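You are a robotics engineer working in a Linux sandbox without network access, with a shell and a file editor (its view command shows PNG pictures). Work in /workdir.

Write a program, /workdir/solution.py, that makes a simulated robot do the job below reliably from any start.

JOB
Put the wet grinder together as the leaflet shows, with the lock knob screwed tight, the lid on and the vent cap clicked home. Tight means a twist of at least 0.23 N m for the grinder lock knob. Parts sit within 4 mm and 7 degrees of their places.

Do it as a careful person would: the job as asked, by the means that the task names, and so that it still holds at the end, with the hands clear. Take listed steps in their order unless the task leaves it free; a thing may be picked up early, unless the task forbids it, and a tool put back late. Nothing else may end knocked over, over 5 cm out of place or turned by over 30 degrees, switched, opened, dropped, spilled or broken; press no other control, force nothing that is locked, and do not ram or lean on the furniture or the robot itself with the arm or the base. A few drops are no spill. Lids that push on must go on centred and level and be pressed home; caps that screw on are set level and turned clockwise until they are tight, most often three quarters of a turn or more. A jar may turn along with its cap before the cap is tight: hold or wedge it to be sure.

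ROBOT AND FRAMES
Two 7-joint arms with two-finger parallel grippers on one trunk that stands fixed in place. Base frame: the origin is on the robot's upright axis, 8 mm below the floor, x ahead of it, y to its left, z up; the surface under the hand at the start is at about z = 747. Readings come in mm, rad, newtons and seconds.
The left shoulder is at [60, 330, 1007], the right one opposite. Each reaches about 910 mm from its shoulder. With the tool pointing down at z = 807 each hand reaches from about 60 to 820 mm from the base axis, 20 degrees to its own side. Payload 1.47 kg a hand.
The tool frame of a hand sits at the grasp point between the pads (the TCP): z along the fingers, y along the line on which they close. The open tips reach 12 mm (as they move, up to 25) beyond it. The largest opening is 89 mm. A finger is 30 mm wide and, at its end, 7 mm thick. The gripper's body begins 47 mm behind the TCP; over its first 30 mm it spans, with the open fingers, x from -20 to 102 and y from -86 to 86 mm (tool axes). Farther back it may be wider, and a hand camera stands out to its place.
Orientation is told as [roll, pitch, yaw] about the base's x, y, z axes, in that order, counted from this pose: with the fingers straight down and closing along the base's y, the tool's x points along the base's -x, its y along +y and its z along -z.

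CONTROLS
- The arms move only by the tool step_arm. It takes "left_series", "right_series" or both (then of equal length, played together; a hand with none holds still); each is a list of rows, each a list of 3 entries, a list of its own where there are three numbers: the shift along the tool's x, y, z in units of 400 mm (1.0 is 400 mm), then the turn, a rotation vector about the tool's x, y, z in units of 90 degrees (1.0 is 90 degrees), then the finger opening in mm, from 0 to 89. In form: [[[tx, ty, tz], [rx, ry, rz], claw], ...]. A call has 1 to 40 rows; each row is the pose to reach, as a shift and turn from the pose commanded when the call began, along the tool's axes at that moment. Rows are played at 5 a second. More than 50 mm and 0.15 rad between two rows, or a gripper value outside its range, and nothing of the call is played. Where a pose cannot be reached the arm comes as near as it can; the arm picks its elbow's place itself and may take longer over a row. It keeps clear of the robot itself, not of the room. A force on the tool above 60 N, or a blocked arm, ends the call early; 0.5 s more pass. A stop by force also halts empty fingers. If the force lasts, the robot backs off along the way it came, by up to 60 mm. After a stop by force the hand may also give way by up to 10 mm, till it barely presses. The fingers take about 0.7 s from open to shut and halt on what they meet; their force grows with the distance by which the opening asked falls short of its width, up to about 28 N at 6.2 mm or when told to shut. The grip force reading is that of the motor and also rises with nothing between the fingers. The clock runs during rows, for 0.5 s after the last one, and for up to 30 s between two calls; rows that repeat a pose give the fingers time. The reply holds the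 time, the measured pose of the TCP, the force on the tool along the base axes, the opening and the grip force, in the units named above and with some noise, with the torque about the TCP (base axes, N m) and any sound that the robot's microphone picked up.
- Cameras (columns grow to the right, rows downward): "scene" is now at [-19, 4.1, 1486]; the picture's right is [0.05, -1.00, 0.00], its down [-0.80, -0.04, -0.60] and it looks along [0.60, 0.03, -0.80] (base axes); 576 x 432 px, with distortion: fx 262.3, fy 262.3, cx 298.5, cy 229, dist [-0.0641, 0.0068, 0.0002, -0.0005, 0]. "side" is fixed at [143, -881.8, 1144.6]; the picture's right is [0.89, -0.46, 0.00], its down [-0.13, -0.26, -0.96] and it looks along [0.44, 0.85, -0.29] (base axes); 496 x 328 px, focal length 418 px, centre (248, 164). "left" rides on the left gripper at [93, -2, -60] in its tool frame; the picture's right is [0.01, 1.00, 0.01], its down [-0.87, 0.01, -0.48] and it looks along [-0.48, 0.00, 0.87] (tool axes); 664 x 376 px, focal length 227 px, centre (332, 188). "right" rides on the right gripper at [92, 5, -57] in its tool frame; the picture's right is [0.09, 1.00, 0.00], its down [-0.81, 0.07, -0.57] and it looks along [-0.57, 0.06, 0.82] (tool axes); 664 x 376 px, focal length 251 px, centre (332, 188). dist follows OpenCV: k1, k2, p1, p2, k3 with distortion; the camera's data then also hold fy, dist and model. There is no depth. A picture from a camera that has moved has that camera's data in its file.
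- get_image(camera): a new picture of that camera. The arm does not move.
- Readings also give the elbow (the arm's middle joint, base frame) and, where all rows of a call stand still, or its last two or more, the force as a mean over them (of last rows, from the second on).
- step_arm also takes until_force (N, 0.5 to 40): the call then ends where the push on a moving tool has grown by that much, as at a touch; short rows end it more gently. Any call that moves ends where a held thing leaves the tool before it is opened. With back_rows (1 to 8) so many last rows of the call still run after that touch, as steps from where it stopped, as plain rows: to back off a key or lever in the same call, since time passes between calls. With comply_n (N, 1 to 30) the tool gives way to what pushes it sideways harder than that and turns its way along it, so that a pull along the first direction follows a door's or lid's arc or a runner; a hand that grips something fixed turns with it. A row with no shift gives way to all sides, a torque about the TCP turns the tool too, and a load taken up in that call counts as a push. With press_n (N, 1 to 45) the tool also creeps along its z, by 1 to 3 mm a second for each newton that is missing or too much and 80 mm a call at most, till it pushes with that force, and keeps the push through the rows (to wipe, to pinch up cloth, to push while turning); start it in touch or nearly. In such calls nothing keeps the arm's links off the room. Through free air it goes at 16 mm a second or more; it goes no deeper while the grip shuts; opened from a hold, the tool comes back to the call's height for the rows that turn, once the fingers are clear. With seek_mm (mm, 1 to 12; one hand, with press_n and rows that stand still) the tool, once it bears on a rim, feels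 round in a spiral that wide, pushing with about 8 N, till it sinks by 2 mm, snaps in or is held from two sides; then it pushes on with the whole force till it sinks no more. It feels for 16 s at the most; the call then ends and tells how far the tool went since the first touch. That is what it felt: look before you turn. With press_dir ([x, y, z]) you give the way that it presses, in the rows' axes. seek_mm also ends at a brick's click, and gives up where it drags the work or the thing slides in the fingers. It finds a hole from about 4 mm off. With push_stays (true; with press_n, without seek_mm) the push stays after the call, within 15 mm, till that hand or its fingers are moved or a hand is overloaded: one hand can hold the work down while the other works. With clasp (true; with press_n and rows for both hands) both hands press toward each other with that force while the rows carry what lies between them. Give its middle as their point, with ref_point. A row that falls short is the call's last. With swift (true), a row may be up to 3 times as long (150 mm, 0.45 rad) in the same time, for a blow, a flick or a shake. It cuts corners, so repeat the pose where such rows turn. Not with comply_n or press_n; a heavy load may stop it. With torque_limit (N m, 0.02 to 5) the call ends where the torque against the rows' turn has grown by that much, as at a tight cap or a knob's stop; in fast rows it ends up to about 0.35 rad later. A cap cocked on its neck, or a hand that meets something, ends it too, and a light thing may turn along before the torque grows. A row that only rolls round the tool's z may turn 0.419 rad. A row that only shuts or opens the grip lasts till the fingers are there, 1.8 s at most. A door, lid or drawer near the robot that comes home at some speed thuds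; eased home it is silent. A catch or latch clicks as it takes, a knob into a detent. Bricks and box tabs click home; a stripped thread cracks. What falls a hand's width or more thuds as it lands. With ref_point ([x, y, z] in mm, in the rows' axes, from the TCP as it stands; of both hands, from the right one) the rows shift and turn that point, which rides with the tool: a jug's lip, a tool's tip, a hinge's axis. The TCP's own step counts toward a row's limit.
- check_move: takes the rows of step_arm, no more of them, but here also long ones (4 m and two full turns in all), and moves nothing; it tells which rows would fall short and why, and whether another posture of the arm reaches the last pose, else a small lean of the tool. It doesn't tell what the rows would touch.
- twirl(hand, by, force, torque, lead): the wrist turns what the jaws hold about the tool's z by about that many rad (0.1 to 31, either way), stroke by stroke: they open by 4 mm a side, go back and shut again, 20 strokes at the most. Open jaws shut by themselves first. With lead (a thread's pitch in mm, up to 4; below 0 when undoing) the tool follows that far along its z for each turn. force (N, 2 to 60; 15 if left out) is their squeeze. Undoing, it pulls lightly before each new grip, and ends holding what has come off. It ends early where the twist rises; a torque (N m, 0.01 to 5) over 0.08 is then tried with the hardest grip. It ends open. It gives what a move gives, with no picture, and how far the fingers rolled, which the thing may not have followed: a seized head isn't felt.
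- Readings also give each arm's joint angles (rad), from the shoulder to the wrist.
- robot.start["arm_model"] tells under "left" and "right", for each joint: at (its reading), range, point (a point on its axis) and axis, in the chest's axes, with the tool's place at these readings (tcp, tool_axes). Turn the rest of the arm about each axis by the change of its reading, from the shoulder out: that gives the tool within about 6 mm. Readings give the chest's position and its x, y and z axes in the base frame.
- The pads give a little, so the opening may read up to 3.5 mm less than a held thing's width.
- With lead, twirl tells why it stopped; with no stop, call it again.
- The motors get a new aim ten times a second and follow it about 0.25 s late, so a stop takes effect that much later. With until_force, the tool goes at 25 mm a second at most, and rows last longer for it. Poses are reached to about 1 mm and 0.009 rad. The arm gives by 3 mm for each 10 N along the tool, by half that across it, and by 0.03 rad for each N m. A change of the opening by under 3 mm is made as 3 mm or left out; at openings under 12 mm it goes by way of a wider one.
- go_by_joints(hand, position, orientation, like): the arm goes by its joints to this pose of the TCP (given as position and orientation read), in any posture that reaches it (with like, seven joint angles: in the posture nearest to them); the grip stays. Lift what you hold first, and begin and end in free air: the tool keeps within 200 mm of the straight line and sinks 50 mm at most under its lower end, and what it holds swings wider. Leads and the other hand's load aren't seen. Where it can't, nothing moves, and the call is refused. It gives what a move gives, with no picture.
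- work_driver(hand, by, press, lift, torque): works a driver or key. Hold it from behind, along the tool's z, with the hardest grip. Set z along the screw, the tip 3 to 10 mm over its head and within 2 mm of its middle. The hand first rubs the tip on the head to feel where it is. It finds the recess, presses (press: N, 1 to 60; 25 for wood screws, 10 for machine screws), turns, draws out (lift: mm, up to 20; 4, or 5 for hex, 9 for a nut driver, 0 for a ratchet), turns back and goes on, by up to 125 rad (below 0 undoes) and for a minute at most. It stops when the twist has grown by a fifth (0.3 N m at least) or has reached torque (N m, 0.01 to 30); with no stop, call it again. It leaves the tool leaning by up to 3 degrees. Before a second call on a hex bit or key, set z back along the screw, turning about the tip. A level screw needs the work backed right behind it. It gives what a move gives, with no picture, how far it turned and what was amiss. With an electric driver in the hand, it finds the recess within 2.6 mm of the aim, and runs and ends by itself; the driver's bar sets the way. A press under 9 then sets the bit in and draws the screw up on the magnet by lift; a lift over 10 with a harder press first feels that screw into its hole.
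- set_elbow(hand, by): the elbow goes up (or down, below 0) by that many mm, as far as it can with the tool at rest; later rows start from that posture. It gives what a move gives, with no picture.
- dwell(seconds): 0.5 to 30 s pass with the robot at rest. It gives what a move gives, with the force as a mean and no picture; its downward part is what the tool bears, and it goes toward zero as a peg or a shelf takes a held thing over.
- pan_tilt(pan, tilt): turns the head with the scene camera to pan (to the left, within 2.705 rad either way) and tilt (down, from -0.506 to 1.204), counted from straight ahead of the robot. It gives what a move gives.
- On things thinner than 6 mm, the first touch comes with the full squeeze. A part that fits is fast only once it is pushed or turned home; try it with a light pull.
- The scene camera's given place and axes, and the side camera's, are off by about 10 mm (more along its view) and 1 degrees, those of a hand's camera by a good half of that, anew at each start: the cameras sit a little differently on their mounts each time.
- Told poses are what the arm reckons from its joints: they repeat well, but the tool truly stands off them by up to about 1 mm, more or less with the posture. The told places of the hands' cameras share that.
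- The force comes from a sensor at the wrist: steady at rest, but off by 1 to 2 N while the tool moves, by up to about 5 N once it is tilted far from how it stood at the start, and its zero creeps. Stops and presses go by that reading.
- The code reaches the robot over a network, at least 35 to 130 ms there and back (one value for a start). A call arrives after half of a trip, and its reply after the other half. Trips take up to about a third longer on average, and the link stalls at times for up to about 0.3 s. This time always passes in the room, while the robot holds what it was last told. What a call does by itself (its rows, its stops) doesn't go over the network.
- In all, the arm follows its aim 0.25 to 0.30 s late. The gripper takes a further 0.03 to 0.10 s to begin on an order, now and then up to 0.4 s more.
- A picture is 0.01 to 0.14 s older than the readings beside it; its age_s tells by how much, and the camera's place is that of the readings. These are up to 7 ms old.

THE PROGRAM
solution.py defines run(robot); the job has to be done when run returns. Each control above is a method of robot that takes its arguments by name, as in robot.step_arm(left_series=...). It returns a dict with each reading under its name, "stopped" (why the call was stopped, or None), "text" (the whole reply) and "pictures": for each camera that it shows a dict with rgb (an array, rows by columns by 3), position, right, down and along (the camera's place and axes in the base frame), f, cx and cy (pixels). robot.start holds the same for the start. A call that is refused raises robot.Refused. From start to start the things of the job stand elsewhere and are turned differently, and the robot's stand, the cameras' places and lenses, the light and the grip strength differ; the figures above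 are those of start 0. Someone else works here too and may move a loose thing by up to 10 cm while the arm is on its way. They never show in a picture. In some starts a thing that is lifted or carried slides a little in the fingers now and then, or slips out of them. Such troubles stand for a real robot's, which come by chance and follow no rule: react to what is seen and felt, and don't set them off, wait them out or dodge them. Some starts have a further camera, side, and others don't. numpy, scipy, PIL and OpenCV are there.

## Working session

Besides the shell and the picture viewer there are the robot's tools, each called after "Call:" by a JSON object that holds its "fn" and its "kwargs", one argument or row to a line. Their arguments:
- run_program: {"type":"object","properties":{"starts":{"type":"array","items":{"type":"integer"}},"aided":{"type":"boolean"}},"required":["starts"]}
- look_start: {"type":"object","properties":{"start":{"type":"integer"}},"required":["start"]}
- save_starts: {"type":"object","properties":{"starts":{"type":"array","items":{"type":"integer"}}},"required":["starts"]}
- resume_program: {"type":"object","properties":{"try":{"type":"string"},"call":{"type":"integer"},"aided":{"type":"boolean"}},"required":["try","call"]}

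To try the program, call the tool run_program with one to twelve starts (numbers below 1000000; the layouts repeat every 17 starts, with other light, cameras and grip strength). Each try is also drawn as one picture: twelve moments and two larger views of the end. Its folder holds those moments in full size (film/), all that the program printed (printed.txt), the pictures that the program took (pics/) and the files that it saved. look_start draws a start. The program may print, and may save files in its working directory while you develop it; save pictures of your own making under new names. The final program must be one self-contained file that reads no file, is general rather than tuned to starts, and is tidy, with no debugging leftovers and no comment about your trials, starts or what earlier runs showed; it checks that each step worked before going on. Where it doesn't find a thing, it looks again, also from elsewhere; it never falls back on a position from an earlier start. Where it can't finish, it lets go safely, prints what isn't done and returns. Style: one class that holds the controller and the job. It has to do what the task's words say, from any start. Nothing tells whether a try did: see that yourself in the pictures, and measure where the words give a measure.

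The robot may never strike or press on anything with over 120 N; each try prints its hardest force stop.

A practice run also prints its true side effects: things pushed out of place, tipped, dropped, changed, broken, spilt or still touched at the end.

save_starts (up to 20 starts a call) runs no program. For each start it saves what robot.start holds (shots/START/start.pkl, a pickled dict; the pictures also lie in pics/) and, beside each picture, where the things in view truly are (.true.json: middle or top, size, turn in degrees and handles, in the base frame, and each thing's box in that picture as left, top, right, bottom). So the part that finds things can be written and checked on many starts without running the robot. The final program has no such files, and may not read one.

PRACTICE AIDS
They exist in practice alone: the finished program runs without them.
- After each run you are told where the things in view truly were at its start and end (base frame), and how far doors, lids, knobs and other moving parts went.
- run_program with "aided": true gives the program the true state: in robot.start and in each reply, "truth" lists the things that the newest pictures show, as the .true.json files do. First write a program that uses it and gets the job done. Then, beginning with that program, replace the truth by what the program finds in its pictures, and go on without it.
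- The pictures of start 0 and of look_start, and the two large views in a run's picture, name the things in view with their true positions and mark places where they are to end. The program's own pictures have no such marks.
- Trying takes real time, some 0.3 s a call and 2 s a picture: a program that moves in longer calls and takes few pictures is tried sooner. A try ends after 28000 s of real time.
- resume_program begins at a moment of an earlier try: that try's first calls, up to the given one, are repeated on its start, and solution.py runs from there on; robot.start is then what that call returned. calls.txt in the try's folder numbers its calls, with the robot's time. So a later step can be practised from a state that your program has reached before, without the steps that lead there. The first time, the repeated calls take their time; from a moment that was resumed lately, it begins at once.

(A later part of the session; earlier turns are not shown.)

```bash
cd /workdir; ls; cat src/a_geometry.py
```

```text
__pycache__
ba.py
build.py
core.py
geo.py
k2.py
kin.py
mont.py
pics
rect.py
runs
shots
solution.py
src
start0
sv.py
tplan.py
tr.py
truthlib.py
v
xlib.py
"""Puts a wet grinder together with two arms and their hand cameras.

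Lengths are in mm, angles in degrees, forces in N, and poses are 4 x 4 matrices.
Sizes of the grinder are nominal: they are multiplied by a scale that is measured.
The grinder's frame has its origin where the shaft's axis meets the work board,
x away from its front, y away from the motor tower and z up. A part's frame sits
in the middle of its bounding box, with z up as it is mounted.
"""
import itertools
from functools import lru_cache
from types import SimpleNamespace as Record

import cv2
import numpy as np
from scipy.optimize import least_squares
from scipy.spatial.transform import Rotation

HANDS = ("left", "right")
UP = np.array([0.0, 0.0, 1.0])
WIDE_OPEN = 89.0

TABLE, DECK, TOWER_TOP, SOCKET_TOP = -11.3, 51.0, 126.0, 134.0
ROUND_TOP, FLATS_TOP, RIM_TOP, SHAFT_TOP = 152.0, 163.0, 171.3, 218.0
SOCKET_Y = -145.5

# half: half sizes; seat: height of the mounted part's middle; hover: height from which
# it is lowered; gates: heights at which it enters something; fall: how far it may slide
# down by itself; lean: the best lean of the hand; dip: how deep the fingertips reach.
KINDS = {
    "seal": Record(half=(16.9, 16.9, 5.65), seat=56.6, hover=240, gates=(223.6, 168.6), fall=70, lean=38, dip=-4.0),
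    "coupling": Record(half=(23.5, 23.5, 8.5), seat=70.8, hover=243, gates=(226.5, 171.5), fall=60, lean=38, dip=-6.5),
    "drum": Record(half=(88.4, 88.4, 46.1), seat=125.3, hover=280, gates=(264.1, 209.1), fall=0, lean=32, dip=-8.0),
    "bush": Record(half=(20.7, 20.7, 5.65), seat=102.9, hover=240, gates=(223.6, 155.0), fall=35, lean=35, dip=-4.0),
    "holder": Record(half=(27.7, 27.7, 27.3), seat=135.8, hover=262, gates=(245.3, 200.0, 176.0, 145.0), fall=0, lean=30, dip=0.0),
    "stone": Record(half=(27.2, 31.0, 31.0), seat=128.5, hover=218, gates=(171.5,), fall=18, lean=5, dip=-9.0),
    "wiper": Record(half=(30.0, 5.65, 31.5), seat=131.0, hover=219, gates=(184.0,), fall=24, lean=15, dip=8.0),
    "keeper": Record(half=(27.2, 27.2, 5.2), seat=168.2, hover=240, gates=(223.2,), fall=0, lean=30, dip=-3.7),
    "spring": Record(half=(8.5, 8.5, 10.35), seat=183.7, hover=245, gates=(228.4,), fall=0, lean=28, dip=-7.0),
    "collar": Record(half=(13.1, 13.1, 5.2), seat=199.2, hover=240, gates=(223.2,), fall=0, lean=26, dip=-3.7),
    "knob": Record(half=(16.9, 16.9, 12.2), seat=216.6, hover=247, gates=(230.2,), fall=0, lean=28, dip=-8.0),
    "lid": Record(half=(91.0, 91.0, 21.6), seat=186.0, hover=268, gates=(222.0, 193.0), fall=0, lean=32, dip=9.0),
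    "vent": Record(half=(23.5, 23.5, 7.5), seat=135.0, hover=160, gates=(141.5,), fall=0, lean=15, dip=-3.0),
}


def pose(rotation=np.eye(3), position=(0, 0, 0)):
    matrix = np.eye(4)
    matrix[:3, :3], matrix[:3, 3] = rotation, position
    return matrix


def shift(x=0.0, y=0.0, z=0.0):
    return pose(position=(x, y, z))


def turn(axis, angle):
    return pose(Rotation.from_euler(axis, angle, degrees=True).as_matrix())


def inverse(frame):
    return pose(frame[:3, :3].T, -frame[:3, :3].T @ frame[:3, 3])


def apply(frames, points):
    """Points of one frame, or of each of a stack of frames, in the outer frame."""
    return points @ np.swapaxes(frames[..., :3, :3], -1, -2) + frames[..., None, :3, 3]


def unit(vectors):
    return vectors / np.maximum(np.linalg.norm(vectors, axis=-1, keepdims=True), 1e-9)


def angle_between(a, b):
    return np.degrees(np.arccos(np.clip(unit(a) @ unit(b), -1, 1)))


def distance(a, b):
    return np.linalg.norm(a[:3, 3] - b[:3, 3])


def heading(frame):
    return np.degrees(np.arctan2(frame[1, 0], frame[0, 0]))


def attitude(azimuth, lean):
    """A hand that points down, its camera toward the azimuth and its wrist leaning back."""
    return turn("z", azimuth) @ turn("y", -lean) @ turn("x", 180)


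def circle(radius, z, count):
    angles = (np.arange(count) + 0.5) * 2 * np.pi / count
    return np.c_[radius * np.cos(angles), radius * np.sin(angles), np.full(count, z)]


def box_points(low, high, spacing):
    axes = [np.linspace(a, b, int(np.ceil(abs(b - a) / spacing)) + 1) for a, b in zip(low, high)]
    grid = np.stack(np.meshgrid(*axes), -1).reshape(-1, 3)
    return grid[(np.isclose(grid, low) | np.isclose(grid, high)).any(1)]


def tip_reach(opening):
    """How far the fingertips stand beyond the tool's origin."""
    return np.sqrt(54.9 ** 2 - (opening / 2 - 9) ** 2) - 29.9


@lru_cache(maxsize=None)
def hand_points(opening):
    """Points on the skin of a hand with its camera, in the tool's frame."""
    y, z = opening / 2, tip_reach(opening)
    knuckle = np.array([0, y + 51 - opening * 0.11, z - 66 - opening * 0.18])
    link = np.linspace((0, y + 15, z - 43), knuckle, 9)
    finger = np.vstack([
        box_points((-15, y, z - 50), (15, y + 7, z), 5.1),
        box_points((-8, y + 7, z - 38), (8, y + 13, z - 13), 6.3),
        box_points((-15, y + 8, z - 56), (15, y + 18, z - 38), 7.6),
        link + (10, 0, 0), link, link - (10, 0, 0)])
    body = box_points((-1, -52, -150), (1, 52, -45), 8)
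    body = np.vstack([body * (k, 1, 1) for k in (1, 0.6, 0.2)])
    body = body[(abs(body[:, 0]) == 1) | (body[:, 2] == -45) | (abs(body[:, 1]) == 52)]
    taper = (-45 - body[:, 2]) / 105
    body[:, 0] *= np.where(body[:, 0] > 0, 30 + 8 * taper, 20 + 18 * taper)
    camera = apply(shift(93, 0, -78) @ turn("y", -32), box_points((-19, -20, -17), (19, 20, 17), 8))
    strut = np.vstack([np.linspace((38, k, -113), (82, k, -86), 9) for k in (-7, 0, 7)])
    back = box_points((-58, -17, -118), (-30, 17, -80), 8)
    return np.vstack([finger, finger * (1, -1, 1), body, camera, strut, back]).astype(np.float32)


def prism(frame, half_x, half_y, top, corner=0.0, wall=None):
    """An upright obstacle with a rounded rectangle as its plan, hollow if it has a wall."""
    angle = np.radians(heading(frame))
    axes = np.array([[np.cos(angle), -np.sin(angle)], [np.sin(angle), np.cos(angle)]])
    return Record(middle=frame[:2, 3].copy(), axes=axes, half=np.array([half_x, half_y]),
                  top=top, corner=corner, wall=wall)


def gaps(points, solids, most=60.0):
    """Each point's distance from the nearest solid, negative inside it."""
    flat = points.reshape(-1, 3)
    result = np.full(len(flat), most)
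    for solid in solids:
        near = np.flatnonzero(flat[:, 2] < solid.top + most)
        plan = abs((flat[near, :2] - solid.middle) @ solid.axes) - solid.half
        close = np.maximum(plan[:, 0], plan[:, 1]) < most
        near, (u, v) = near[close], plan[close].T + solid.corner
        side = np.hypot(np.maximum(u, 0), np.maximum(v, 0)) + np.minimum(np.maximum(u, v), 0) - solid.corner
        if solid.wall:
            side = abs(side + solid.wall / 2) - solid.wall / 2
        above = flat[near, 2] - solid.top
        gap = np.hypot(np.maximum(side, 0), np.maximum(above, 0)) + np.minimum(np.maximum(side, above), 0)
        result[near] = np.minimum(result[near], gap)
    return result.reshape(points.shape[:-1])


def forward(arm, joints):
    """Tool poses, joint points and joint axes for rows of joint angles."""
    count = len(joints)
    rotation, offset = np.tile(np.eye(3), (count, 1, 1)), np.zeros((count, 3))
    points, axes = [], []
    for point, axis, angles in zip(arm.points, arm.axes, (joints - arm.at).T):
        points.append(rotation @ point + offset)
        axes.append(rotation @ axis)
        cross, angles = np.cross(np.eye(3), axis), angles[:, None, None]
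        rotation = rotation @ (np.eye(3) + np.sin(angles) * cross + (1 - np.cos(angles)) * (cross @ cross))
        offset = points[-1] - rotation @ point
    frames = np.tile(np.eye(4), (count, 1, 1))
    frames[:, :3, :3], frames[:, :3, 3] = rotation, offset
    return frames @ arm.tool, np.stack(points, 1), np.stack(axes, 1)


def postures(arm, goals):
    """Elbow-up joint angles for tool poses, and whether each pose is well within reach."""
    goals = np.reshape(goals, (-1, 4, 4))
    flange = goals[:, :3, 3] - 247 * goals[:, :3, 2] - arm.points[0]
    bearing = np.arctan2(flange[:, 1], flange[:, 0])
    roll = (bearing - np.arctan2(goals[:, 0, 1], -goals[:, 1, 1]) + np.pi) % (2 * np.pi) - np.pi
    joints = np.tile([0, 0, 0, 1.9, 0, 0.9, 0], (len(goals), 1))
    joints[:, [0, 6]] = np.sign(arm.axes[0, 2]) * np.c_[bearing, roll]
    low, high = arm.limits[:, 0] + (0.2, 0.2, 0.2, 0.45, 0.2, 0.2, 0.2), arm.limits[:, 1] - 0.2
    relax = np.array([0.04, 0, 0.4, 0, 0.12, 0, 0.03])
    for step in range(34):
        frames, points, axes = forward(arm, joints)
        twist = Rotation.from_matrix(goals[:, :3, :3] @ frames[:, :3, :3].transpose(0, 2, 1))
        error = np.c_[(goals[:, :3, 3] - frames[:, :3, 3]) / 300, twist.as_rotvec()]
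        columns = np.concatenate([np.cross(axes, frames[:, None, :3, 3] - points) / 300, axes], 2)
        jacobian = columns.transpose(0, 2, 1)
        drift = -relax * joints * (step < 24)
        wanted = error[..., None] - jacobian @ drift[..., None]
        change = drift + (columns @ np.linalg.solve(jacobian @ columns + 0.002 * np.eye(6), wanted))[..., 0]
        joints = np.clip(joints + change / np.maximum(1, abs(change).max(1, keepdims=True) / 0.4), low, high)
    return joints, np.linalg.norm(error, axis=1) < 0.002


def symmetries(kind):
    """The turns that leave a part as it was."""
    if kind == "wiper":
        return np.array([pose()])
    if kind == "holder":
        return np.array([pose(), turn("z", 180)])
    if kind == "stone":
        return np.array([turn("x", angle) for angle in range(-180, 180, 6)])
    return np.array([turn("z", angle) for angle in range(-180, 180, 15)])


def grasps(kind, scale):
    """Ways to hold a part: the tool's pose in the part's frame, the width and a cost."""
    spec = KINDS[kind]
    width = {"drum": 22.0, "lid": 47.0}.get(kind, 2 * spec.half[1]) * scale
    sides = {"holder": ((0, 0), (90, 0)),
             "stone": ((0, -2), (0, 5), (180, -6), (180, -14)),
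             "wiper": ((0, -4), (0, -14), (180, -6), (180, -16))}.get(kind, ((0, 0),))
    leans = sorted({spec.lean, *range(-30, 65, 5)})
    rise = min(5.0, 0.22 * (spec.half[2] - spec.dip))
    found = []
    for (azimuth, along), lean in itertools.product(sides, leans):
        sign = 1 if lean >= 0 else -1
        behind = sign * min(15.0, rise / max(np.tan(np.radians(abs(lean))), 1e-6))
        corner = shift(along * scale, 0, spec.dip * scale) @ turn("z", azimuth) @ shift(-behind)
        tool = corner @ attitude(0, lean) @ shift(sign * 15, 0, -tip_reach(width))
        found.append(Record(tool=tool, width=width, lean=lean,
                            cost=((lean - spec.lean) / 15) ** 2 + abs(along + 4) / 20))
    return found
```

```bash
cd /workdir; cat src/c_arm.py src/e_job.py; cat build.py truthlib.py tplan.py
```

```text
class Assembler:
    """The controller of the two arms, and the job."""

    def __init__(self, robot):
        self.robot = robot
        self.state = dict(robot.start)
        self.arms = {hand: self.read_arm(hand) for hand in HANDS}
        self.scale = 1.03
        self.base = None
        self.parts = []
        self.heard = ""

    # Readings and plain moves

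    def read_arm(self, hand):
        model, chest = self.state["arm_model"][hand], np.array(self.state["chest position"])
        axes = Rotation.from_matrix(np.array(model["tool_axes"]).T).as_matrix()
        side = 1 if hand == "left" else -1
        return Record(name=hand, at=np.array(model["at"]), limits=np.array(model["range"]),
                      points=model["point"] + chest, axes=unit(np.array(model["axis"])),
                      tool=pose(axes, model["tcp"] + chest), aim=self.tool(hand), claw=WIDE_OPEN,
                      rest=shift(370, side * 440, 1080) @ attitude(side * 15, 25), side=side,
                      held=None, hold=None, bias=np.zeros(3))

    def tool(self, hand):
        angles = Rotation.from_euler("xyz", self.state[hand + "_orientation"])
        return pose(angles.as_matrix() @ np.diag([-1.0, 1.0, -1.0]), self.state[hand + "_position"])

    def reading(self, arm, name):
        return np.array(self.state[f"{arm.name}_{name}"], float)

    def call(self, control, **arguments):
        reply = getattr(self.robot, control)(**arguments)
        self.state.update(reply)
        self.heard += " ".join(str(value) for key, value in reply.items() if "sound" in key or "heard" in key)
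        return reply

    def glide(self, arm, goal, speed=150.0, claw=None, wait=0, spin=35.0, **stops):
        """Moves the tool along a straight line. Tells whether it was played to its end."""
        arm.claw = arm.claw if claw is None else float(np.clip(claw, 0, WIDE_OPEN))
        start, step = arm.aim, inverse(arm.aim) @ goal
        way, twist = step[:3, 3], Rotation.from_matrix(step[:3, :3]).as_rotvec(degrees=True)
        seconds = max(np.linalg.norm(way) / speed, np.linalg.norm(twist) / spin)
        count = int(np.clip(np.ceil(5 * seconds), 1, 40 - wait))
        shares = np.minimum(np.arange(1, count + wait + 1) / count, 1)
        rows = [[(way * k / 400).tolist(), (twist * k / 90).tolist(), arm.claw] for k in shares]
        reply = self.call("step_arm", **{arm.name + "_series": rows}, **stops)
        if not reply["stopped"] and "out of reach" not in reply["text"]:
            arm.aim = goal
            return True
        arm.aim = self.tool(arm.name)
        return False

    def nudge(self, arm, way, **options):
        return self.glide(arm, shift(*way) @ arm.aim, **options)

    def grip(self, arm, opening):
        self.glide(arm, arm.aim, claw=opening, wait=2)
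        return float(self.reading(arm, "opening"))

    def feel(self, arm):
        """The force on the tool at rest."""
        self.glide(arm, arm.aim, wait=1)
        return self.reading(arm, "ft_force")

    def settle(self, arm, goal):
        """Brings the tool to a pose in free air as exactly as the joints allow."""
        self.glide(arm, goal, speed=80, wait=1)
        for _ in range(2):
            miss = goal[:3, 3] - self.tool(arm.name)[:3, 3]
            if np.linalg.norm(miss) < 0.55:
                break
            self.nudge(arm, miss * (0.7 if np.linalg.norm(miss) < 1.5 else 1), wait=1)

    # The room

    def place(self, x=0.0, y=0.0, z=0.0):
        """A frame at nominal coordinates of the grinder."""
        return self.base @ shift(x * self.scale, y * self.scale, z * self.scale)

    def level(self, height):
        return self.base[2, 3] + height * self.scale

    def skin(self, kind):
        """Points on the outside of a part, in its frame."""
        half = np.array(KINDS[kind].half) * self.scale
        if kind in ("wiper", "holder"):
            return box_points(-half, half, 12)
        if kind == "stone":
            rings = [circle(half[1], -half[0], 24), circle(half[1], 15 * self.scale, 24), circle(9, half[0], 8)]
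            return apply(turn("y", 90), np.vstack(rings))
        radii = np.arange(half[0], 0, -14)
        return np.vstack([circle(r, z, int(r / 2) + 8) for r in radii for z in (-half[2], half[2])])

    def solids(self, without=None):
        """Upright prisms round the table, the grinder, the leaflet and the parts."""
        fixed = [(-81, -35, 900, 1500, TABLE, 0), (-81, -35.4, 196.5, 374.5, 0, 0),
                 (0, -46.9, 94, 145.5, DECK, 25), (-3, SOCKET_Y, 79, 41, TOWER_TOP, 8),
                 (0, SOCKET_Y, 21.3, 21.3, SOCKET_TOP, 21.3), (0, 0, 7.5, 7.5, FLATS_TOP, 7.5),
                 (0, 0, 3.8, 3.8, SHAFT_TOP, 3.8), (-161, -130.5, 28, 9, 13, 0), (-161, -84, 28, 9, 13, 0),
                 (-159, 4, 24, 18, 7, 0), (-159, 101, 24, 18, 7, 0),
                 (240, -25, 105, 230, 70, 0), (260, -25, 85, 230, 160, 0), (285, -25, 60, 230, 260, 0)]
        s = self.scale
        found = [prism(self.place(x, y), a * s, b * s, self.level(top), r * s) for x, y, a, b, top, r in fixed]
        for part in self.parts:
            if part is without or part.pose is None or any(arm.held is part for arm in self.arms.values()):
                continue
            points = apply(part.pose, self.skin(part.kind))
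            flattest = part.pose[:3, np.argmin(abs(part.pose[2, :3]) + (0, 0.1, 0.1))]
            frame = shift(*part.pose[:3, 3]) @ turn("z", np.degrees(np.arctan2(flattest[1], flattest[0])))
            a, b, _ = abs(apply(inverse(frame), points)).max(0)
            round_plan = part.kind not in ("wiper", "holder", "stone") and abs(part.pose[2, 2]) > 0.7
            wall = 4.0 if part.kind == "drum" and part.pose[2, 2] > 0.99 else None
            found.append(prism(frame, a, b, points[:, 2].max(), min(a, b) if round_plan else 0, wall))
        return found

    def clearance(self, tools, opening, solids, load=None):
        """How far the hand, with its load, stays from the solids at each of these poses."""
        points = hand_points(round(opening))
        points = points if load is None else np.vstack([points, load])
        return gaps(apply(np.reshape(tools, (-1, 4, 4)), points), solids, 30.0).min(1)

    def link_clearance(self, arm, joints, solids):
        """How far the wrist and the forearm stay from the solids and from the arm's own foot."""
        tools, points, _ = forward(arm, joints)
        spine = [tools[:, :3, 3] - 190 * tools[:, :3, 2], tools[:, :3, 3] - 250 * tools[:, :3, 2],
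                 points[:, 5], (points[:, 5] + points[:, 3]) / 2, points[:, 3]]
        foot = prism(shift(*arm.points[0]), 85, 85, arm.points[0, 2] + 60, 85)
        room = gaps(np.stack(spine, 1), solids, 90.0) - (45, 50, 55, 55, 60)
        own = gaps(np.stack(spine[:3], 1), [foot], 90.0) - 55
        return np.minimum(room.min(1), own.min(1))

    def strain(self, arm, tools, solids):
        """A cost of each tool pose for the arm: infinite where it can't take it."""
        joints, reached = postures(arm, tools)
        cost = (joints ** 2) @ (0, 0, 0.5, 0, 0.15, 0, 0.06) + 4 * np.maximum(0, 1.0 - joints[:, 3]) ** 2
        cost += 10 * np.maximum(0, joints[:, 3] - 2.6) ** 2 + 2 * np.maximum(0, 0.3 - abs(joints[:, 5]))
        return np.where(reached & (self.link_clearance(arm, joints, solids) > 10), cost, np.inf)

    def travel(self, arm, goal):
        """Takes the hand through free air to a pose, over whatever stands between."""
        for other in self.arms.values():
            if other is not arm and distance(other.aim, other.rest) > 30 and goal is not arm.rest:
                self.travel(other, other.rest)
        solids = self.solids()
        load = apply(arm.hold, self.skin(arm.held.kind)) if arm.held else None
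        stops = [arm.aim, goal, arm.rest]
        for end, height in itertools.product((arm.aim, goal), (110, 170, 230, 290, 350)):
            if self.level(height) > end[2, 3] + 10:
                stops.append(shift(z=self.level(height) - end[2, 3]) @ end)
        for y, height in itertools.product((40, 240), (290, 370)):
            stops.append(shift(450, arm.side * y, self.level(height)) @ attitude(-arm.side * 15, 30))
        joints, reached = postures(arm, stops)
        joints[0], reached[0] = self.reading(arm, "joint angles"), True
        room = self.clearance(stops, arm.claw, solids, load)

        @lru_cache(maxsize=None)
        def free(a, b):
            path = np.linspace(joints[a], joints[b], 8 + int(distance(stops[a], stops[b]) / 15
                                                              + 6 * abs(joints[a] - joints[b]).max()))
            tools = forward(arm, path)[0]
            spots = tools[:, :3, 3]
            from_ends = [room[k] - 2 + 0.15 * np.linalg.norm(spots - stops[k][:3, 3], axis=1) for k in (a, b)]
            straight = np.linspace(spots[0], spots[-1], len(spots))
            return (np.linalg.norm(spots - straight, axis=1).max() < 150
                    and spots[:, 2].min() > straight[:, 2].min() - 35
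                    and self.link_clearance(arm, path, solids).min() > 0
                    and (self.clearance(tools, arm.claw, solids, load) >= np.minimum(np.min(from_ends, 0), 22)).all())

        def length(route):
            return sum(0.6 + abs(joints[a] - joints[b]).max() + distance(stops[a], stops[b]) / 200
                       for a, b in itertools.pairwise(route))

        between = [k for k in range(2, len(stops)) if reached[k] and room[k] > 22]
        routes = [(0, *middle, 1) for count in range(4) for middle in itertools.permutations(between, count)]
        route = next((r for r in sorted(routes, key=length) if all(free(*leg) for leg in itertools.pairwise(r))), None)
        if route is None or not reached[1]:
            raise RuntimeError(f"the {arm.name} hand has no free way")
        for k in route[1:]:
            self.swing(arm, stops[k], joints[k])

    def swing(self, arm, goal, joints):
        angles = Rotation.from_matrix(goal[:3, :3] @ np.diag([-1.0, 1.0, -1.0])).as_euler("xyz")
        reply = self.call("go_by_joints", hand=arm.name, position=goal[:3, 3].tolist(),
                          orientation=angles.tolist(), like=joints.tolist())
        arm.aim = self.tool(arm.name) if reply["stopped"] else goal
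        if reply["stopped"]:
            raise RuntimeError(f"the {arm.name} hand was stopped on its way")

    # Choosing a grasp

    def seat(self, kind, slot=0):
        """The pose of a mounted part; slot is the side of the holder, as an angle."""
        height = KINDS[kind].seat
        if kind in ("stone", "wiper"):
            radius = {"stone": 46.5, "wiper": 48.4}[kind] * self.scale
            return self.place(z=height) @ turn("z", slot) @ shift(radius) @ turn("z", 180)
        return self.place(y=SOCKET_Y if kind == "vent" else 0, z=height)

    def options(self, arm, part, frame, holds, spare, rise, fall=0):
        """For each hold the cheapest tool pose at a frame: its cost, the pose, and the height short of it."""
        solids, turns = self.solids(without=part), symmetries(part.kind)
        tools = np.array([frame @ turns @ hold.tool for hold in holds])
        costs = np.full(tools.shape[:2], np.inf)
        down = tools[..., 2, 2] < -0.4
        if down.any():
            costs[down] = np.maximum(self.strain(arm, tools[down], solids),
                                     self.strain(arm, shift(z=rise) @ tools[down], solids))
        found = []
        for hold, choices, cost in zip(holds, tools, costs):
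            best = Record(cost=np.inf, tool=None, short=0)
            for short in np.linspace(0, fall, 1 + int(fall / 6)):
                some = np.flatnonzero(cost + 3 * short / max(fall, 1) < best.cost)
                if len(some):
                    room = self.clearance(shift(z=short) @ choices[some], min(hold.width + spare, WIDE_OPEN), solids[2:])
                    ground = self.clearance(shift(z=short) @ choices[some], hold.width, solids[:2])
                    total = cost[some] + 3 * short / max(fall, 1) + np.maximum(0, 8 - room) ** 2 / 12
                    total[(room < 1.5) | (ground < 0)] = np.inf
                    if total.min() < best.cost:
                        best = Record(cost=total.min(), tool=choices[some[total.argmin()]], short=short, room=room[total.argmin()])
            found.append(best)
        return found

    def plan(self, part, seat):
        spec = KINDS[part.kind]
        holds = [h for h in grasps(part.kind, self.scale) if h.cost < 8]
        best = None
        for arm in self.arms.values():
            takes = self.options(arm, part, part.pose, holds, 14, 60)
            gives = self.options(arm, part, seat, holds, 6, (spec.hover - spec.seat) * self.scale, spec.fall)
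            for hold, take, give in zip(holds, takes, gives):
                cost = hold.cost + take.cost + give.cost
                if cost < (best.cost if best else np.inf):
                    best = Record(cost=cost, arm=arm, hold=hold, take=take, give=give)
        return best
import glob
s=''.join(open(f).read() for f in sorted(glob.glob('/workdir/src/*.py')))
open('/workdir/core.py','w').write(s)
import numpy as np
from core import *
np.set_printoptions(precision=2,suppress=True,linewidth=170)
NAMES={'blue shaft seal':'seal','black drive coupling':'coupling','steel grinder drum':'drum','red thrust bush':'bush','white stone holder':'holder','roller stone':'stone','blue batter wiper':'wiper','yellow keeper disc':'keeper','pressure spring':'spring','brass spring collar':'collar','grinder lock knob':'knob','clear grinder lid':'lid','white vent cap':'vent'}
def true_base(T):
    s=np.mean([t['size'][0]/n for t in T for k,n in (('drum',176.3),('lid',182),('base',291),('board',749)) if t['name'].endswith(k)])
    for t in T:
        if t['name'].endswith('base'): return shift(*t['centre'][:2],t['centre'][2]-109.3*s)@turn('z',t['yaw']+90)@shift(0,46.9*s),s
    for t in T:
        if t['name'].endswith('board'): return shift(*t['centre'][:2],t['centre'][2]-.9*s)@turn('z',t['yaw']+90)@shift(81*s,35.4*s),s
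    st=[t for t in T if t['name']=='roller stone'];c=np.mean([t['centre'] for t in st],0)
    yaw=np.mean([(t['yaw']+90)%180-90 for t in st])
    return shift(c[0],c[1],c[2]-31*s)@turn('z',yaw)@shift(159*s,-52.4*s),s
def true_pose(t,base,s):
    k=NAMES[t['name']]
    P=shift(*t['centre'])@turn('z',t['yaw']+{'stone':90,'wiper':180}.get(k,0))
    if k not in('stone','wiper') and t['tilt']>2:
        q=(inverse(base)@P)[:2,3]/s+(81,35.4);e=abs(q)-(196.5,374.5);i=np.argmax(e)
        out=base[:3,i]*np.sign(q[i])
        P[:3,:3]=Rotation.from_rotvec(np.cross(UP,out)*np.radians(t['tilt'])).as_matrix()@P[:3,:3]
    return k,P
def desc(T):
    z=T[:3,2];return f"{T[:3,3].round(1)} az {np.degrees(np.arctan2(T[0,1],-T[1,1])):.0f} lean {np.degrees(np.arcsin(T[2,0])):.0f} roll {np.degrees(np.arcsin(T[2,1])):.0f}"
import pickle,time,sys
from truthlib import *
from tr import things
for s in map(int,sys.argv[1:]):
    A=Assembler(Record(start=pickle.load(open(f'shots/{s}/start.pkl','rb'))))
    T=things(s);A.base,A.scale=true_base(T);print(s,A.base[:3,3],heading(A.base),A.scale)
    for t in T:
        if t['name'] in NAMES:
            k,P=true_pose(t,A.base,A.scale);A.parts.append(Record(kind=k,pose=P,done=False))
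    for k,slot in [('seal',0),('coupling',0),('drum',0),('bush',0),('holder',0),('stone',90),('stone',-90),('wiper',0),('wiper',180),('keeper',0),('spring',0),('collar',0),('knob',0),('vent',0),('lid',0)]:
        seat=A.seat(k,slot);t0=time.time()
        p=max([p for p in A.parts if p.kind==k and not p.done],key=lambda p:p.pose[:3,0]@seat[:3,0]+p.pose[1,3]/100)
        b=A.plan(p,seat)
        print('  ',k,slot,*( (b.arm.name,round(b.cost,1),desc(b.take.tool).split(']')[1],round(b.take.room),'->',desc(b.give.tool).split(']')[1],round(b.give.room),'short',round(b.give.short)) if b else ('NONE',)),round(time.time()-t0,1))
        p.pose=seat;p.done=True
```

```bash
cd /workdir; cat xlib.py; cat tr.py; cat solution.py; cat mont.py sv.py; cat ba.py rect.py; ls runs runs/008*
```

```text
import numpy as np, os, sys, pickle, time
from scipy.spatial.transform import Rotation as Rot
np.set_printoptions(precision=3,suppress=True,linewidth=160)
R0=np.diag([-1.,1.,-1.])
def ori(r,p,y): return Rot.from_euler('xyz',[r,p,y]).as_matrix()@R0
def rv(w): return Rot.from_rotvec(w).as_matrix()
def att(az,tilt=0,spin=0):
    return Rot.from_euler('ZYZ',[az,-tilt,spin],degrees=True).as_matrix()@np.diag([1.,-1,-1])
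class X:
    def __init__(s,robot):
        s.r=robot; s.st=robot.start; s.mount={}; s.cmd={}; s.shots=[]; s.claw={}
        s.model=robot.start.get('arm_model')
        for h in ('left','right'):
            p,R=s.pose(h); s.cmd[h]=(p,R); s.claw[h]=89
            c=s.st['pictures'].get(h) or robot.get_image(camera=h)['pictures'][h]
            s.mount[h]=(R.T@(c['position']-p),R.T@np.array([c['right'],c['down'],c['along']]).T)
    def pose(s,h): return np.array(s.st[h+'_position']),ori(*s.st[h+'_orientation'])
    def home(s,h,p,R):
        sg=1 if h=='right' else -1
        az=np.arctan2(p[1]+330*sg,p[0]-60)
        s.st=s.r.go_by_joints(hand=h,position=list(p),orientation=list(Rot.from_matrix(R@R0).as_euler('xyz')),like=[az*sg,-.3,0,2,0,1.4,0])
        s.cmd[h]=(np.array(p,float),R); s.rep(h,'home')
    def rep(s,h,w):
        p,R=s.cmd[h];q,Rq=s.pose(h)
        print(w,h,np.round(p,1),'err',np.round(q-p,1),np.round(Rot.from_matrix(Rq@R.T).as_rotvec(),3),s.st['stopped'],np.round(s.st[h+'_joint angles'],2),'F',s.st[h+'_ft_force'],s.st[h+'_torque'],s.st[h+'_opening'],s.st[h+'_gripper_force'],{k:v for k,v in s.st.items() if not k.startswith(('left_','right_','chest','head','text','truth','pictures','stopped','time')) and 'joints allow' not in k})
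    def move(s,h,p=None,R=None,claw=None,step=45,hold=1,**kw):
        p0,Ra=s.cmd[h]
        p=p0 if p is None else np.array(p,float); R=Ra if R is None else R
        if claw is not None: s.claw[h]=claw
        d=Ra.T@(p-p0); w=Rot.from_matrix(Ra.T@R).as_rotvec()
        n=min(40-hold,int(max(np.linalg.norm(d)/step,np.linalg.norm(w)/.14))+1)
        rows=[[list(d*k/n/400),list(w*k/n/(np.pi/2)),s.claw[h]] for k in range(1,n+1)]
        s.st=s.r.step_arm(**{h+'_series':rows+[rows[-1]]*hold},**kw)
        s.cmd[h]=(p,R); s.rep(h,'move')
        if s.st['stopped'] or np.linalg.norm(s.pose(h)[0]-p)>4 or 'press_n' in kw or 'comply_n' in kw: s.cmd[h]=s.pose(h)
    def by(s,h,d,**kw): s.move(h,s.cmd[h][0]+d,**kw)
    def aim(s,h,target,dist,R):
        o,C=s.mount[h]
        cam=np.array(target)-R@C[:,2]*dist
        s.move(h,cam-R@o,R)
    def pic(s,h,tag=''):
        r=s.r.get_image(camera=h); c=dict(r['pictures'][h]); c['tag']=tag; c['cam']=h
        c['state']={k:v for k,v in s.st.items() if k not in('pictures','text','truth')}; c['truth']=r.get('truth')
        s.shots.append(c); pickle.dump(s.shots,open('shots.pkl','wb')); return r
    def look(s,h,p,d,R,tag=''):
        s.aim(h,p,d,R); return s.pic(h,tag)
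import json,glob,pickle
import numpy as np
def things(s):
    out={}
    for f in sorted(glob.glob(f'shots/{s}/pics/000_*.true.json')):
        for t in json.load(open(f))['things']:
            out[(t['name'],tuple(t['centre']))]=t
    return [out[k] for k in sorted(out)]
if __name__=='__main__':
    rows={}
    for s in range(17):
        for t in things(s):
            rows.setdefault(t['name'],[]).append((s,t))
    for n,r in rows.items():
        print(n)
        print('; '.join(f"{s}:{[int(x) for x in t['centre']]} {[int(x) for x in t['size']]} y{int(t['yaw'])} t{t['tilt']}".replace(', ',',') for s,t in r))
import sys; sys.path.insert(0,'/workdir')
from xlib import *
import k2
def run(robot):
    x=X(robot);h='right';ch=np.array(robot.start['chest position'])
    def rep(h,w):
        p,R=x.cmd[h];q,Rq=x.pose(h)
        print(w,x.st['time_s'],np.round(p,1),np.round(q-p,1),np.round(Rot.from_matrix(Rq@R.T).as_rotvec()*1000),x.st['stopped'],x.st[h+'_ft_force'],x.st[h+'_torque'],{k:v for k,v in x.st.items() if not k.startswith(('left_','right_','chest','head','text','truth','pictures','stopped','time')) and 'joints allow' not in k})
    x.rep=rep
    def go(p,a,t):
        R=att(a,t);q,e=k2.solve(x.model[h],k2.pose(R,p),ch);q=q[0];t0=time.time();t1=x.st['time_s']
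        T=k2.forward(x.model[h],np.linspace(x.st[h+'_joint angles'],q,20),ch)[0]
        try:
            x.st=robot.go_by_joints(hand=h,position=list(p),orientation=list(Rot.from_matrix(R@R0).as_euler('xyz')),like=list(q));x.cmd[h]=(np.array(p,float),R)
            print('go',p,a,t,q.round(2),e.round(3),abs(x.st[h+'_joint angles']-q).max().round(3),round(time.time()-t0,1),round(x.st['time_s']-t1,1),T[:,2,3].min().round())
        except robot.Refused as r: print('REFUSED',p,a,t,q.round(2),e.round(3),r,round(time.time()-t0,1),T[:,2,3].min().round())
    x.home('left',[350,450,1080],att(0,20))
    for a in (([350,-300,1080],0,20),([420,-30,950],0,35),([420,-30,900],0,35),([420,-30,850],0,35),([420,-30,820],0,35),([420,-30,800],0,35),([420,-30,900],0,10),([500,-55,880],0,10),([500,-55,860],0,10),([500,16,900],90,10),([500,-100,900],180,0),([500,-100,900],-90,0),([500,-100,1050],0,35),([660,6,1050],0,35),([660,6,1010],0,35),([660,6,1010],60,35),([660,-50,1010],90,20),([660,-300,900],0,30),([660,150,900],30,30),([420,-30,950],0,35)): go(*a)
    x.move(h,[420,-30,850],att(0,35))
    x.st=robot.dwell(seconds=1);rep(h,'dwell')
    x.by(h,[0,0,-30],hold=0)
    x.st=robot.dwell(seconds=1);rep(h,'dwell')
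    for d in ([.3,0,0],[.3,0,0],[.5,0,0],[-1,0,0],[0,.5,0],[0,.5,0],[0,-1,0]): x.by(h,d,hold=0)
    x.by(h,[0,0,-10],hold=2,claw=30)
    x.by(h,[0,0,-10],hold=0,step=2)
    x.by(h,[0,0,-20],hold=0,step=1,until_force=3)
    x.by(h,[0,0,0],hold=2)
    x.by(h,[0,0,15],hold=0)
    x.by(h,[0,0,-30],hold=0,step=5,until_force=3)
    x.by(h,[0,0,15],hold=0)
    x.by(h,[0,0,-30],hold=0,step=2.5,until_force=2)
    x.by(h,[0,0,-3],hold=2)
    x.by(h,[0,0,-3],hold=2)
    x.by(h,[0,0,6],hold=2)
    R=x.cmd[h][1]
    x.by(h,[0,0,0],hold=10,press_n=40,press_dir=list(R.T@[0,0,-1]))
    x.by(h,[0,0,100],hold=0)
    x.by(h,[0,0,-80],hold=0,until_force=2)
    for r in ([0,0,-.1],[2,0,-.1]): print({k:v for k,v in robot.check_move(right_series=[[r,[0,0,0],30]]).items() if k not in('truth','text')})
import sys,cv2,numpy as np,glob,os
def mont(ims,cols,out,labels=None):
    h=max(i.shape[0] for i in ims);w=max(i.shape[1] for i in ims)
    rows=(len(ims)+cols-1)//cols
    M=np.zeros((rows*h,cols*w,3),np.uint8)
    for k,i in enumerate(ims):
        r,c=divmod(k,cols);M[r*h:r*h+i.shape[0],c*w:c*w+i.shape[1]]=i if i.ndim==3 else i[...,None]
        if labels: cv2.putText(M,str(labels[k]),(c*w+3,r*h+14),0,.5,(0,255,255),1)
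    cv2.imwrite(out,M)
if __name__=='__main__':
    # out cols scale crop(x0,y0,x1,y1 or -) files
    out,cols,sc,crop=sys.argv[1:5];fs=sys.argv[5:]
    ims=[]
    for f in fs:
        i=cv2.imread(f)
        if crop!='-':
            a,b,c,d=map(int,crop.split(','));i=i[b:d,a:c]
        ims.append(cv2.resize(i,None,fx=float(sc),fy=float(sc),interpolation=cv2.INTER_CUBIC if float(sc)>=1 else cv2.INTER_AREA))
    mont(ims,int(cols),out,[os.path.basename(f)[:-4] for f in fs])
import sys,pickle,cv2,numpy as np
from mont import mont
# run tags cols scale crop out
run,tags,cols,sc,crop,out=sys.argv[1:7]
S=pickle.load(open(f'runs/{run}/shots.pkl','rb'))
ims=[];lab=[]
for k,c in enumerate(S):
    if c['tag'] in tags.split(',') or str(k) in tags.split(',') or tags=='all':
        i=c['rgb'][...,::-1]
        if crop!='-':
            a,b,cc,d=map(int,crop.split(','));i=i[b:d,a:cc]
        ims.append(cv2.resize(i,None,fx=float(sc),fy=float(sc),interpolation=cv2.INTER_CUBIC if float(sc)>=1 else cv2.INTER_AREA));lab.append(f"{k} {c['tag']}")
mont(ims,int(cols),out,lab)
import pickle,sys,time,cv2
from xlib import *
from scipy.optimize import least_squares
def tool(c):
    h=c['cam'];return np.array(c['state'][h+'_position']),ori(*c['state'][h+'_orientation'])
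def told(c):
    return np.array(c['position'],float),Rot.from_matrix(np.array([c['right'],c['down'],c['along']]).T).as_matrix()
def corr(c,x):
    o,C=told(c);return o+C@x[:3],C@rv(x[3:6])
def calib(S,withf=False):
    sift=cv2.SIFT_create(1500,enable_precise_upscale=True);F=[]
    for c in S:
        g=cv2.cvtColor(c['rgb'],cv2.COLOR_RGB2GRAY)
        k,d=sift.detectAndCompute(g,None);F.append((np.array([p.pt for p in k]),d))
    M=[]
    for i in range(len(S)):
        for j in range(i):
            m=cv2.BFMatcher().knnMatch(F[i][1],F[j][1],k=2)
            m=[a for a,b in m if a.distance<.7*b.distance]
            if len(m)>8: M.append((i,j,F[i][0][[a.queryIdx for a in m]],F[j][0][[a.trainIdx for a in m]]))
    def res(x):
        out=[];P=[corr(c,x) for c in S]
        f=S[0]['f']+(x[6] if withf else 0);cc=np.array([332,188.])+(x[7:9] if withf else -.5)
        for i,j,a,b in M:
            da=np.c_[(a-cc)/f,np.ones(len(a))]@P[i][1].T;db=np.c_[(b-cc)/f,np.ones(len(a))]@P[j][1].T
            t=P[j][0]-P[i][0];la=np.cross(t,db);lb=np.cross(t,da)
            e=(da*la).sum(1)/np.sqrt(((la@P[i][1])[:,:2]**2).sum(1)+((lb@P[j][1])[:,:2]**2).sum(1))*f
            out.append(e)
        return np.concatenate(out)
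    x=np.zeros(9 if withf else 6)
    for sc in (4,1,.3):
        r=least_squares(res,x,loss='cauchy',f_scale=sc,x_scale=[1,1,1,.005,.005,.005,1,1,1][:len(x)]);x=r.x
    e=res(x);print(len(e),'med',np.median(abs(e)).round(3),x[:3],np.degrees(x[3:6]),x[6:])
    return x
if __name__=='__main__':
    S=pickle.load(open('runs/004_start0/shots.pkl','rb'))
    for sub in (S[0:7],S[7:14],S[0:18],S[40:47],S[35:40]):
        t=time.time();calib(sub);calib(sub,True);print(time.time()-t)
    for c in S[:8]:
        p,R=tool(c);o,C=told(c);print(R.T@(o-p),Rot.from_matrix(R.T@C).as_rotvec(),c['age_s'])
from ba import *
from mont import mont
import json
XR=np.r_[-3.14,-4.54,4.4,np.radians([-0.117,-0.261,-0.204])]
XL=np.r_[-0.5,1.485,-4.87,np.radians([0.046,-0.257,0.03])]
def load(f):
    c=json.load(open(f+'.json'));c['rgb']=cv2.imread(f+'.png')[...,::-1].copy();c['cam']=f.split('_')[-1];return c
def cam(c): return corr(c,XR if c['cam']=='right' else XL)
def proj(c,P):
    o,C=cam(c);q=(np.asarray(P,float)-o)@C
    return q[...,:2]/q[...,2:]*c['f']+[c['cx']-.5,c['cy']-.5]
def rect(c,o,ex,ey,u,v,s=8,g=5,gain=1):
    U,V=np.meshgrid(np.arange(u[0],u[1],1/s),np.arange(v[1],v[0],-1/s))
    P=np.array(o)+U[...,None]*np.array(ex)+V[...,None]*np.array(ey)
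    m=proj(c,P).astype(np.float32)
    i=cv2.remap(c['rgb'][...,::-1],m[...,0],m[...,1],cv2.INTER_CUBIC)
    i=np.clip(i*float(gain),0,255).astype(np.uint8)
    j=i.copy()
    for a in range(int(np.ceil(u[0]/g))*g,int(u[1]),g):
        x=int((a-u[0])*s);cv2.line(j,(x,0),(x,9999),(255,255,0),1)
    for a in range(int(np.ceil(v[0]/g))*g,int(v[1]),g):
        y=int((v[1]-a)*s);cv2.line(j,(0,y),(9999,y),(255,255,0),1)
    i=cv2.addWeighted(i,.75,j,.25,0)
    for a in range(int(np.ceil(u[0]/g/2))*g*2,int(u[1]),2*g): cv2.putText(i,str(a),(int((a-u[0])*s)-8,i.shape[0]-4),0,.4,(0,255,255),1)
    for a in range(int(np.ceil(v[0]/g/2))*g*2,int(v[1]),2*g): cv2.putText(i,str(a),(1,int((v[1]-a)*s)+4),0,.4,(0,255,255),1)
    return i
def ax(d): d=np.radians(d);return np.array([np.cos(d),np.sin(d),0])
Z=np.array([0,0,1.])
def tri(obs):
    A=np.zeros((3,3));b=np.zeros(3)
    for c,u,v in obs:
        o,C=cam(c);d=C@[(u-331.5)/c['f'],(v-187.5)/c['f'],1];d/=np.linalg.norm(d)
        M=np.eye(3)-np.outer(d,d);A+=M;b+=M@o
    return np.linalg.solve(A,b)
def circ(cs,x0,rng=(6,3,2,1.5),arc=(0,360),fixz=False):
    x=np.array(x0,float);a=np.radians(np.linspace(*arc,90,endpoint=False));E=np.c_[np.cos(a),np.sin(a),0*a]
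    for r in rng:
        T=[]
        for c in cs:
            p=proj(c,x[:3]+x[3]*E);t=proj(c,x[:3]+x[3]*E+np.cross(Z,E)*.1)-p;n=t[:,::-1]*[1,-1];n/=np.linalg.norm(n,axis=1)[:,None]
            s=np.arange(-r-.5,r+.51,.1);m=(p[:,None]+s[None,:,None]*n[:,None]).astype(np.float32)
            I=cv2.remap(cv2.GaussianBlur(c['rgb'].astype(np.float32),(0,0),.6),m[...,0],m[...,1],cv2.INTER_CUBIC)
            G=np.linalg.norm(I[:,10:]-I[:,:-10],axis=2);k=G.argmax(1);T.append((p+n*s[5:-5][k,None],n))
        f=lambda x:np.concatenate([((proj(c,x[:3]+x[3]*E)-q)*n).sum(1) for c,(q,n) in zip(cs,T)]+[[(x[2]-x0[2])*(100 if fixz else 0)]])
        x=least_squares(f,x,loss='cauchy' if not fixz else 'huber',f_scale=.4).x
    return x.round(2),np.median(abs(f(x))).round(2)
runs:
002_start0
003_start0
004_start0
005_start0
007_start0
008_start0

runs/008_start0:
calls.txt
film
film.png
pics
printed.txt
solution.py
```

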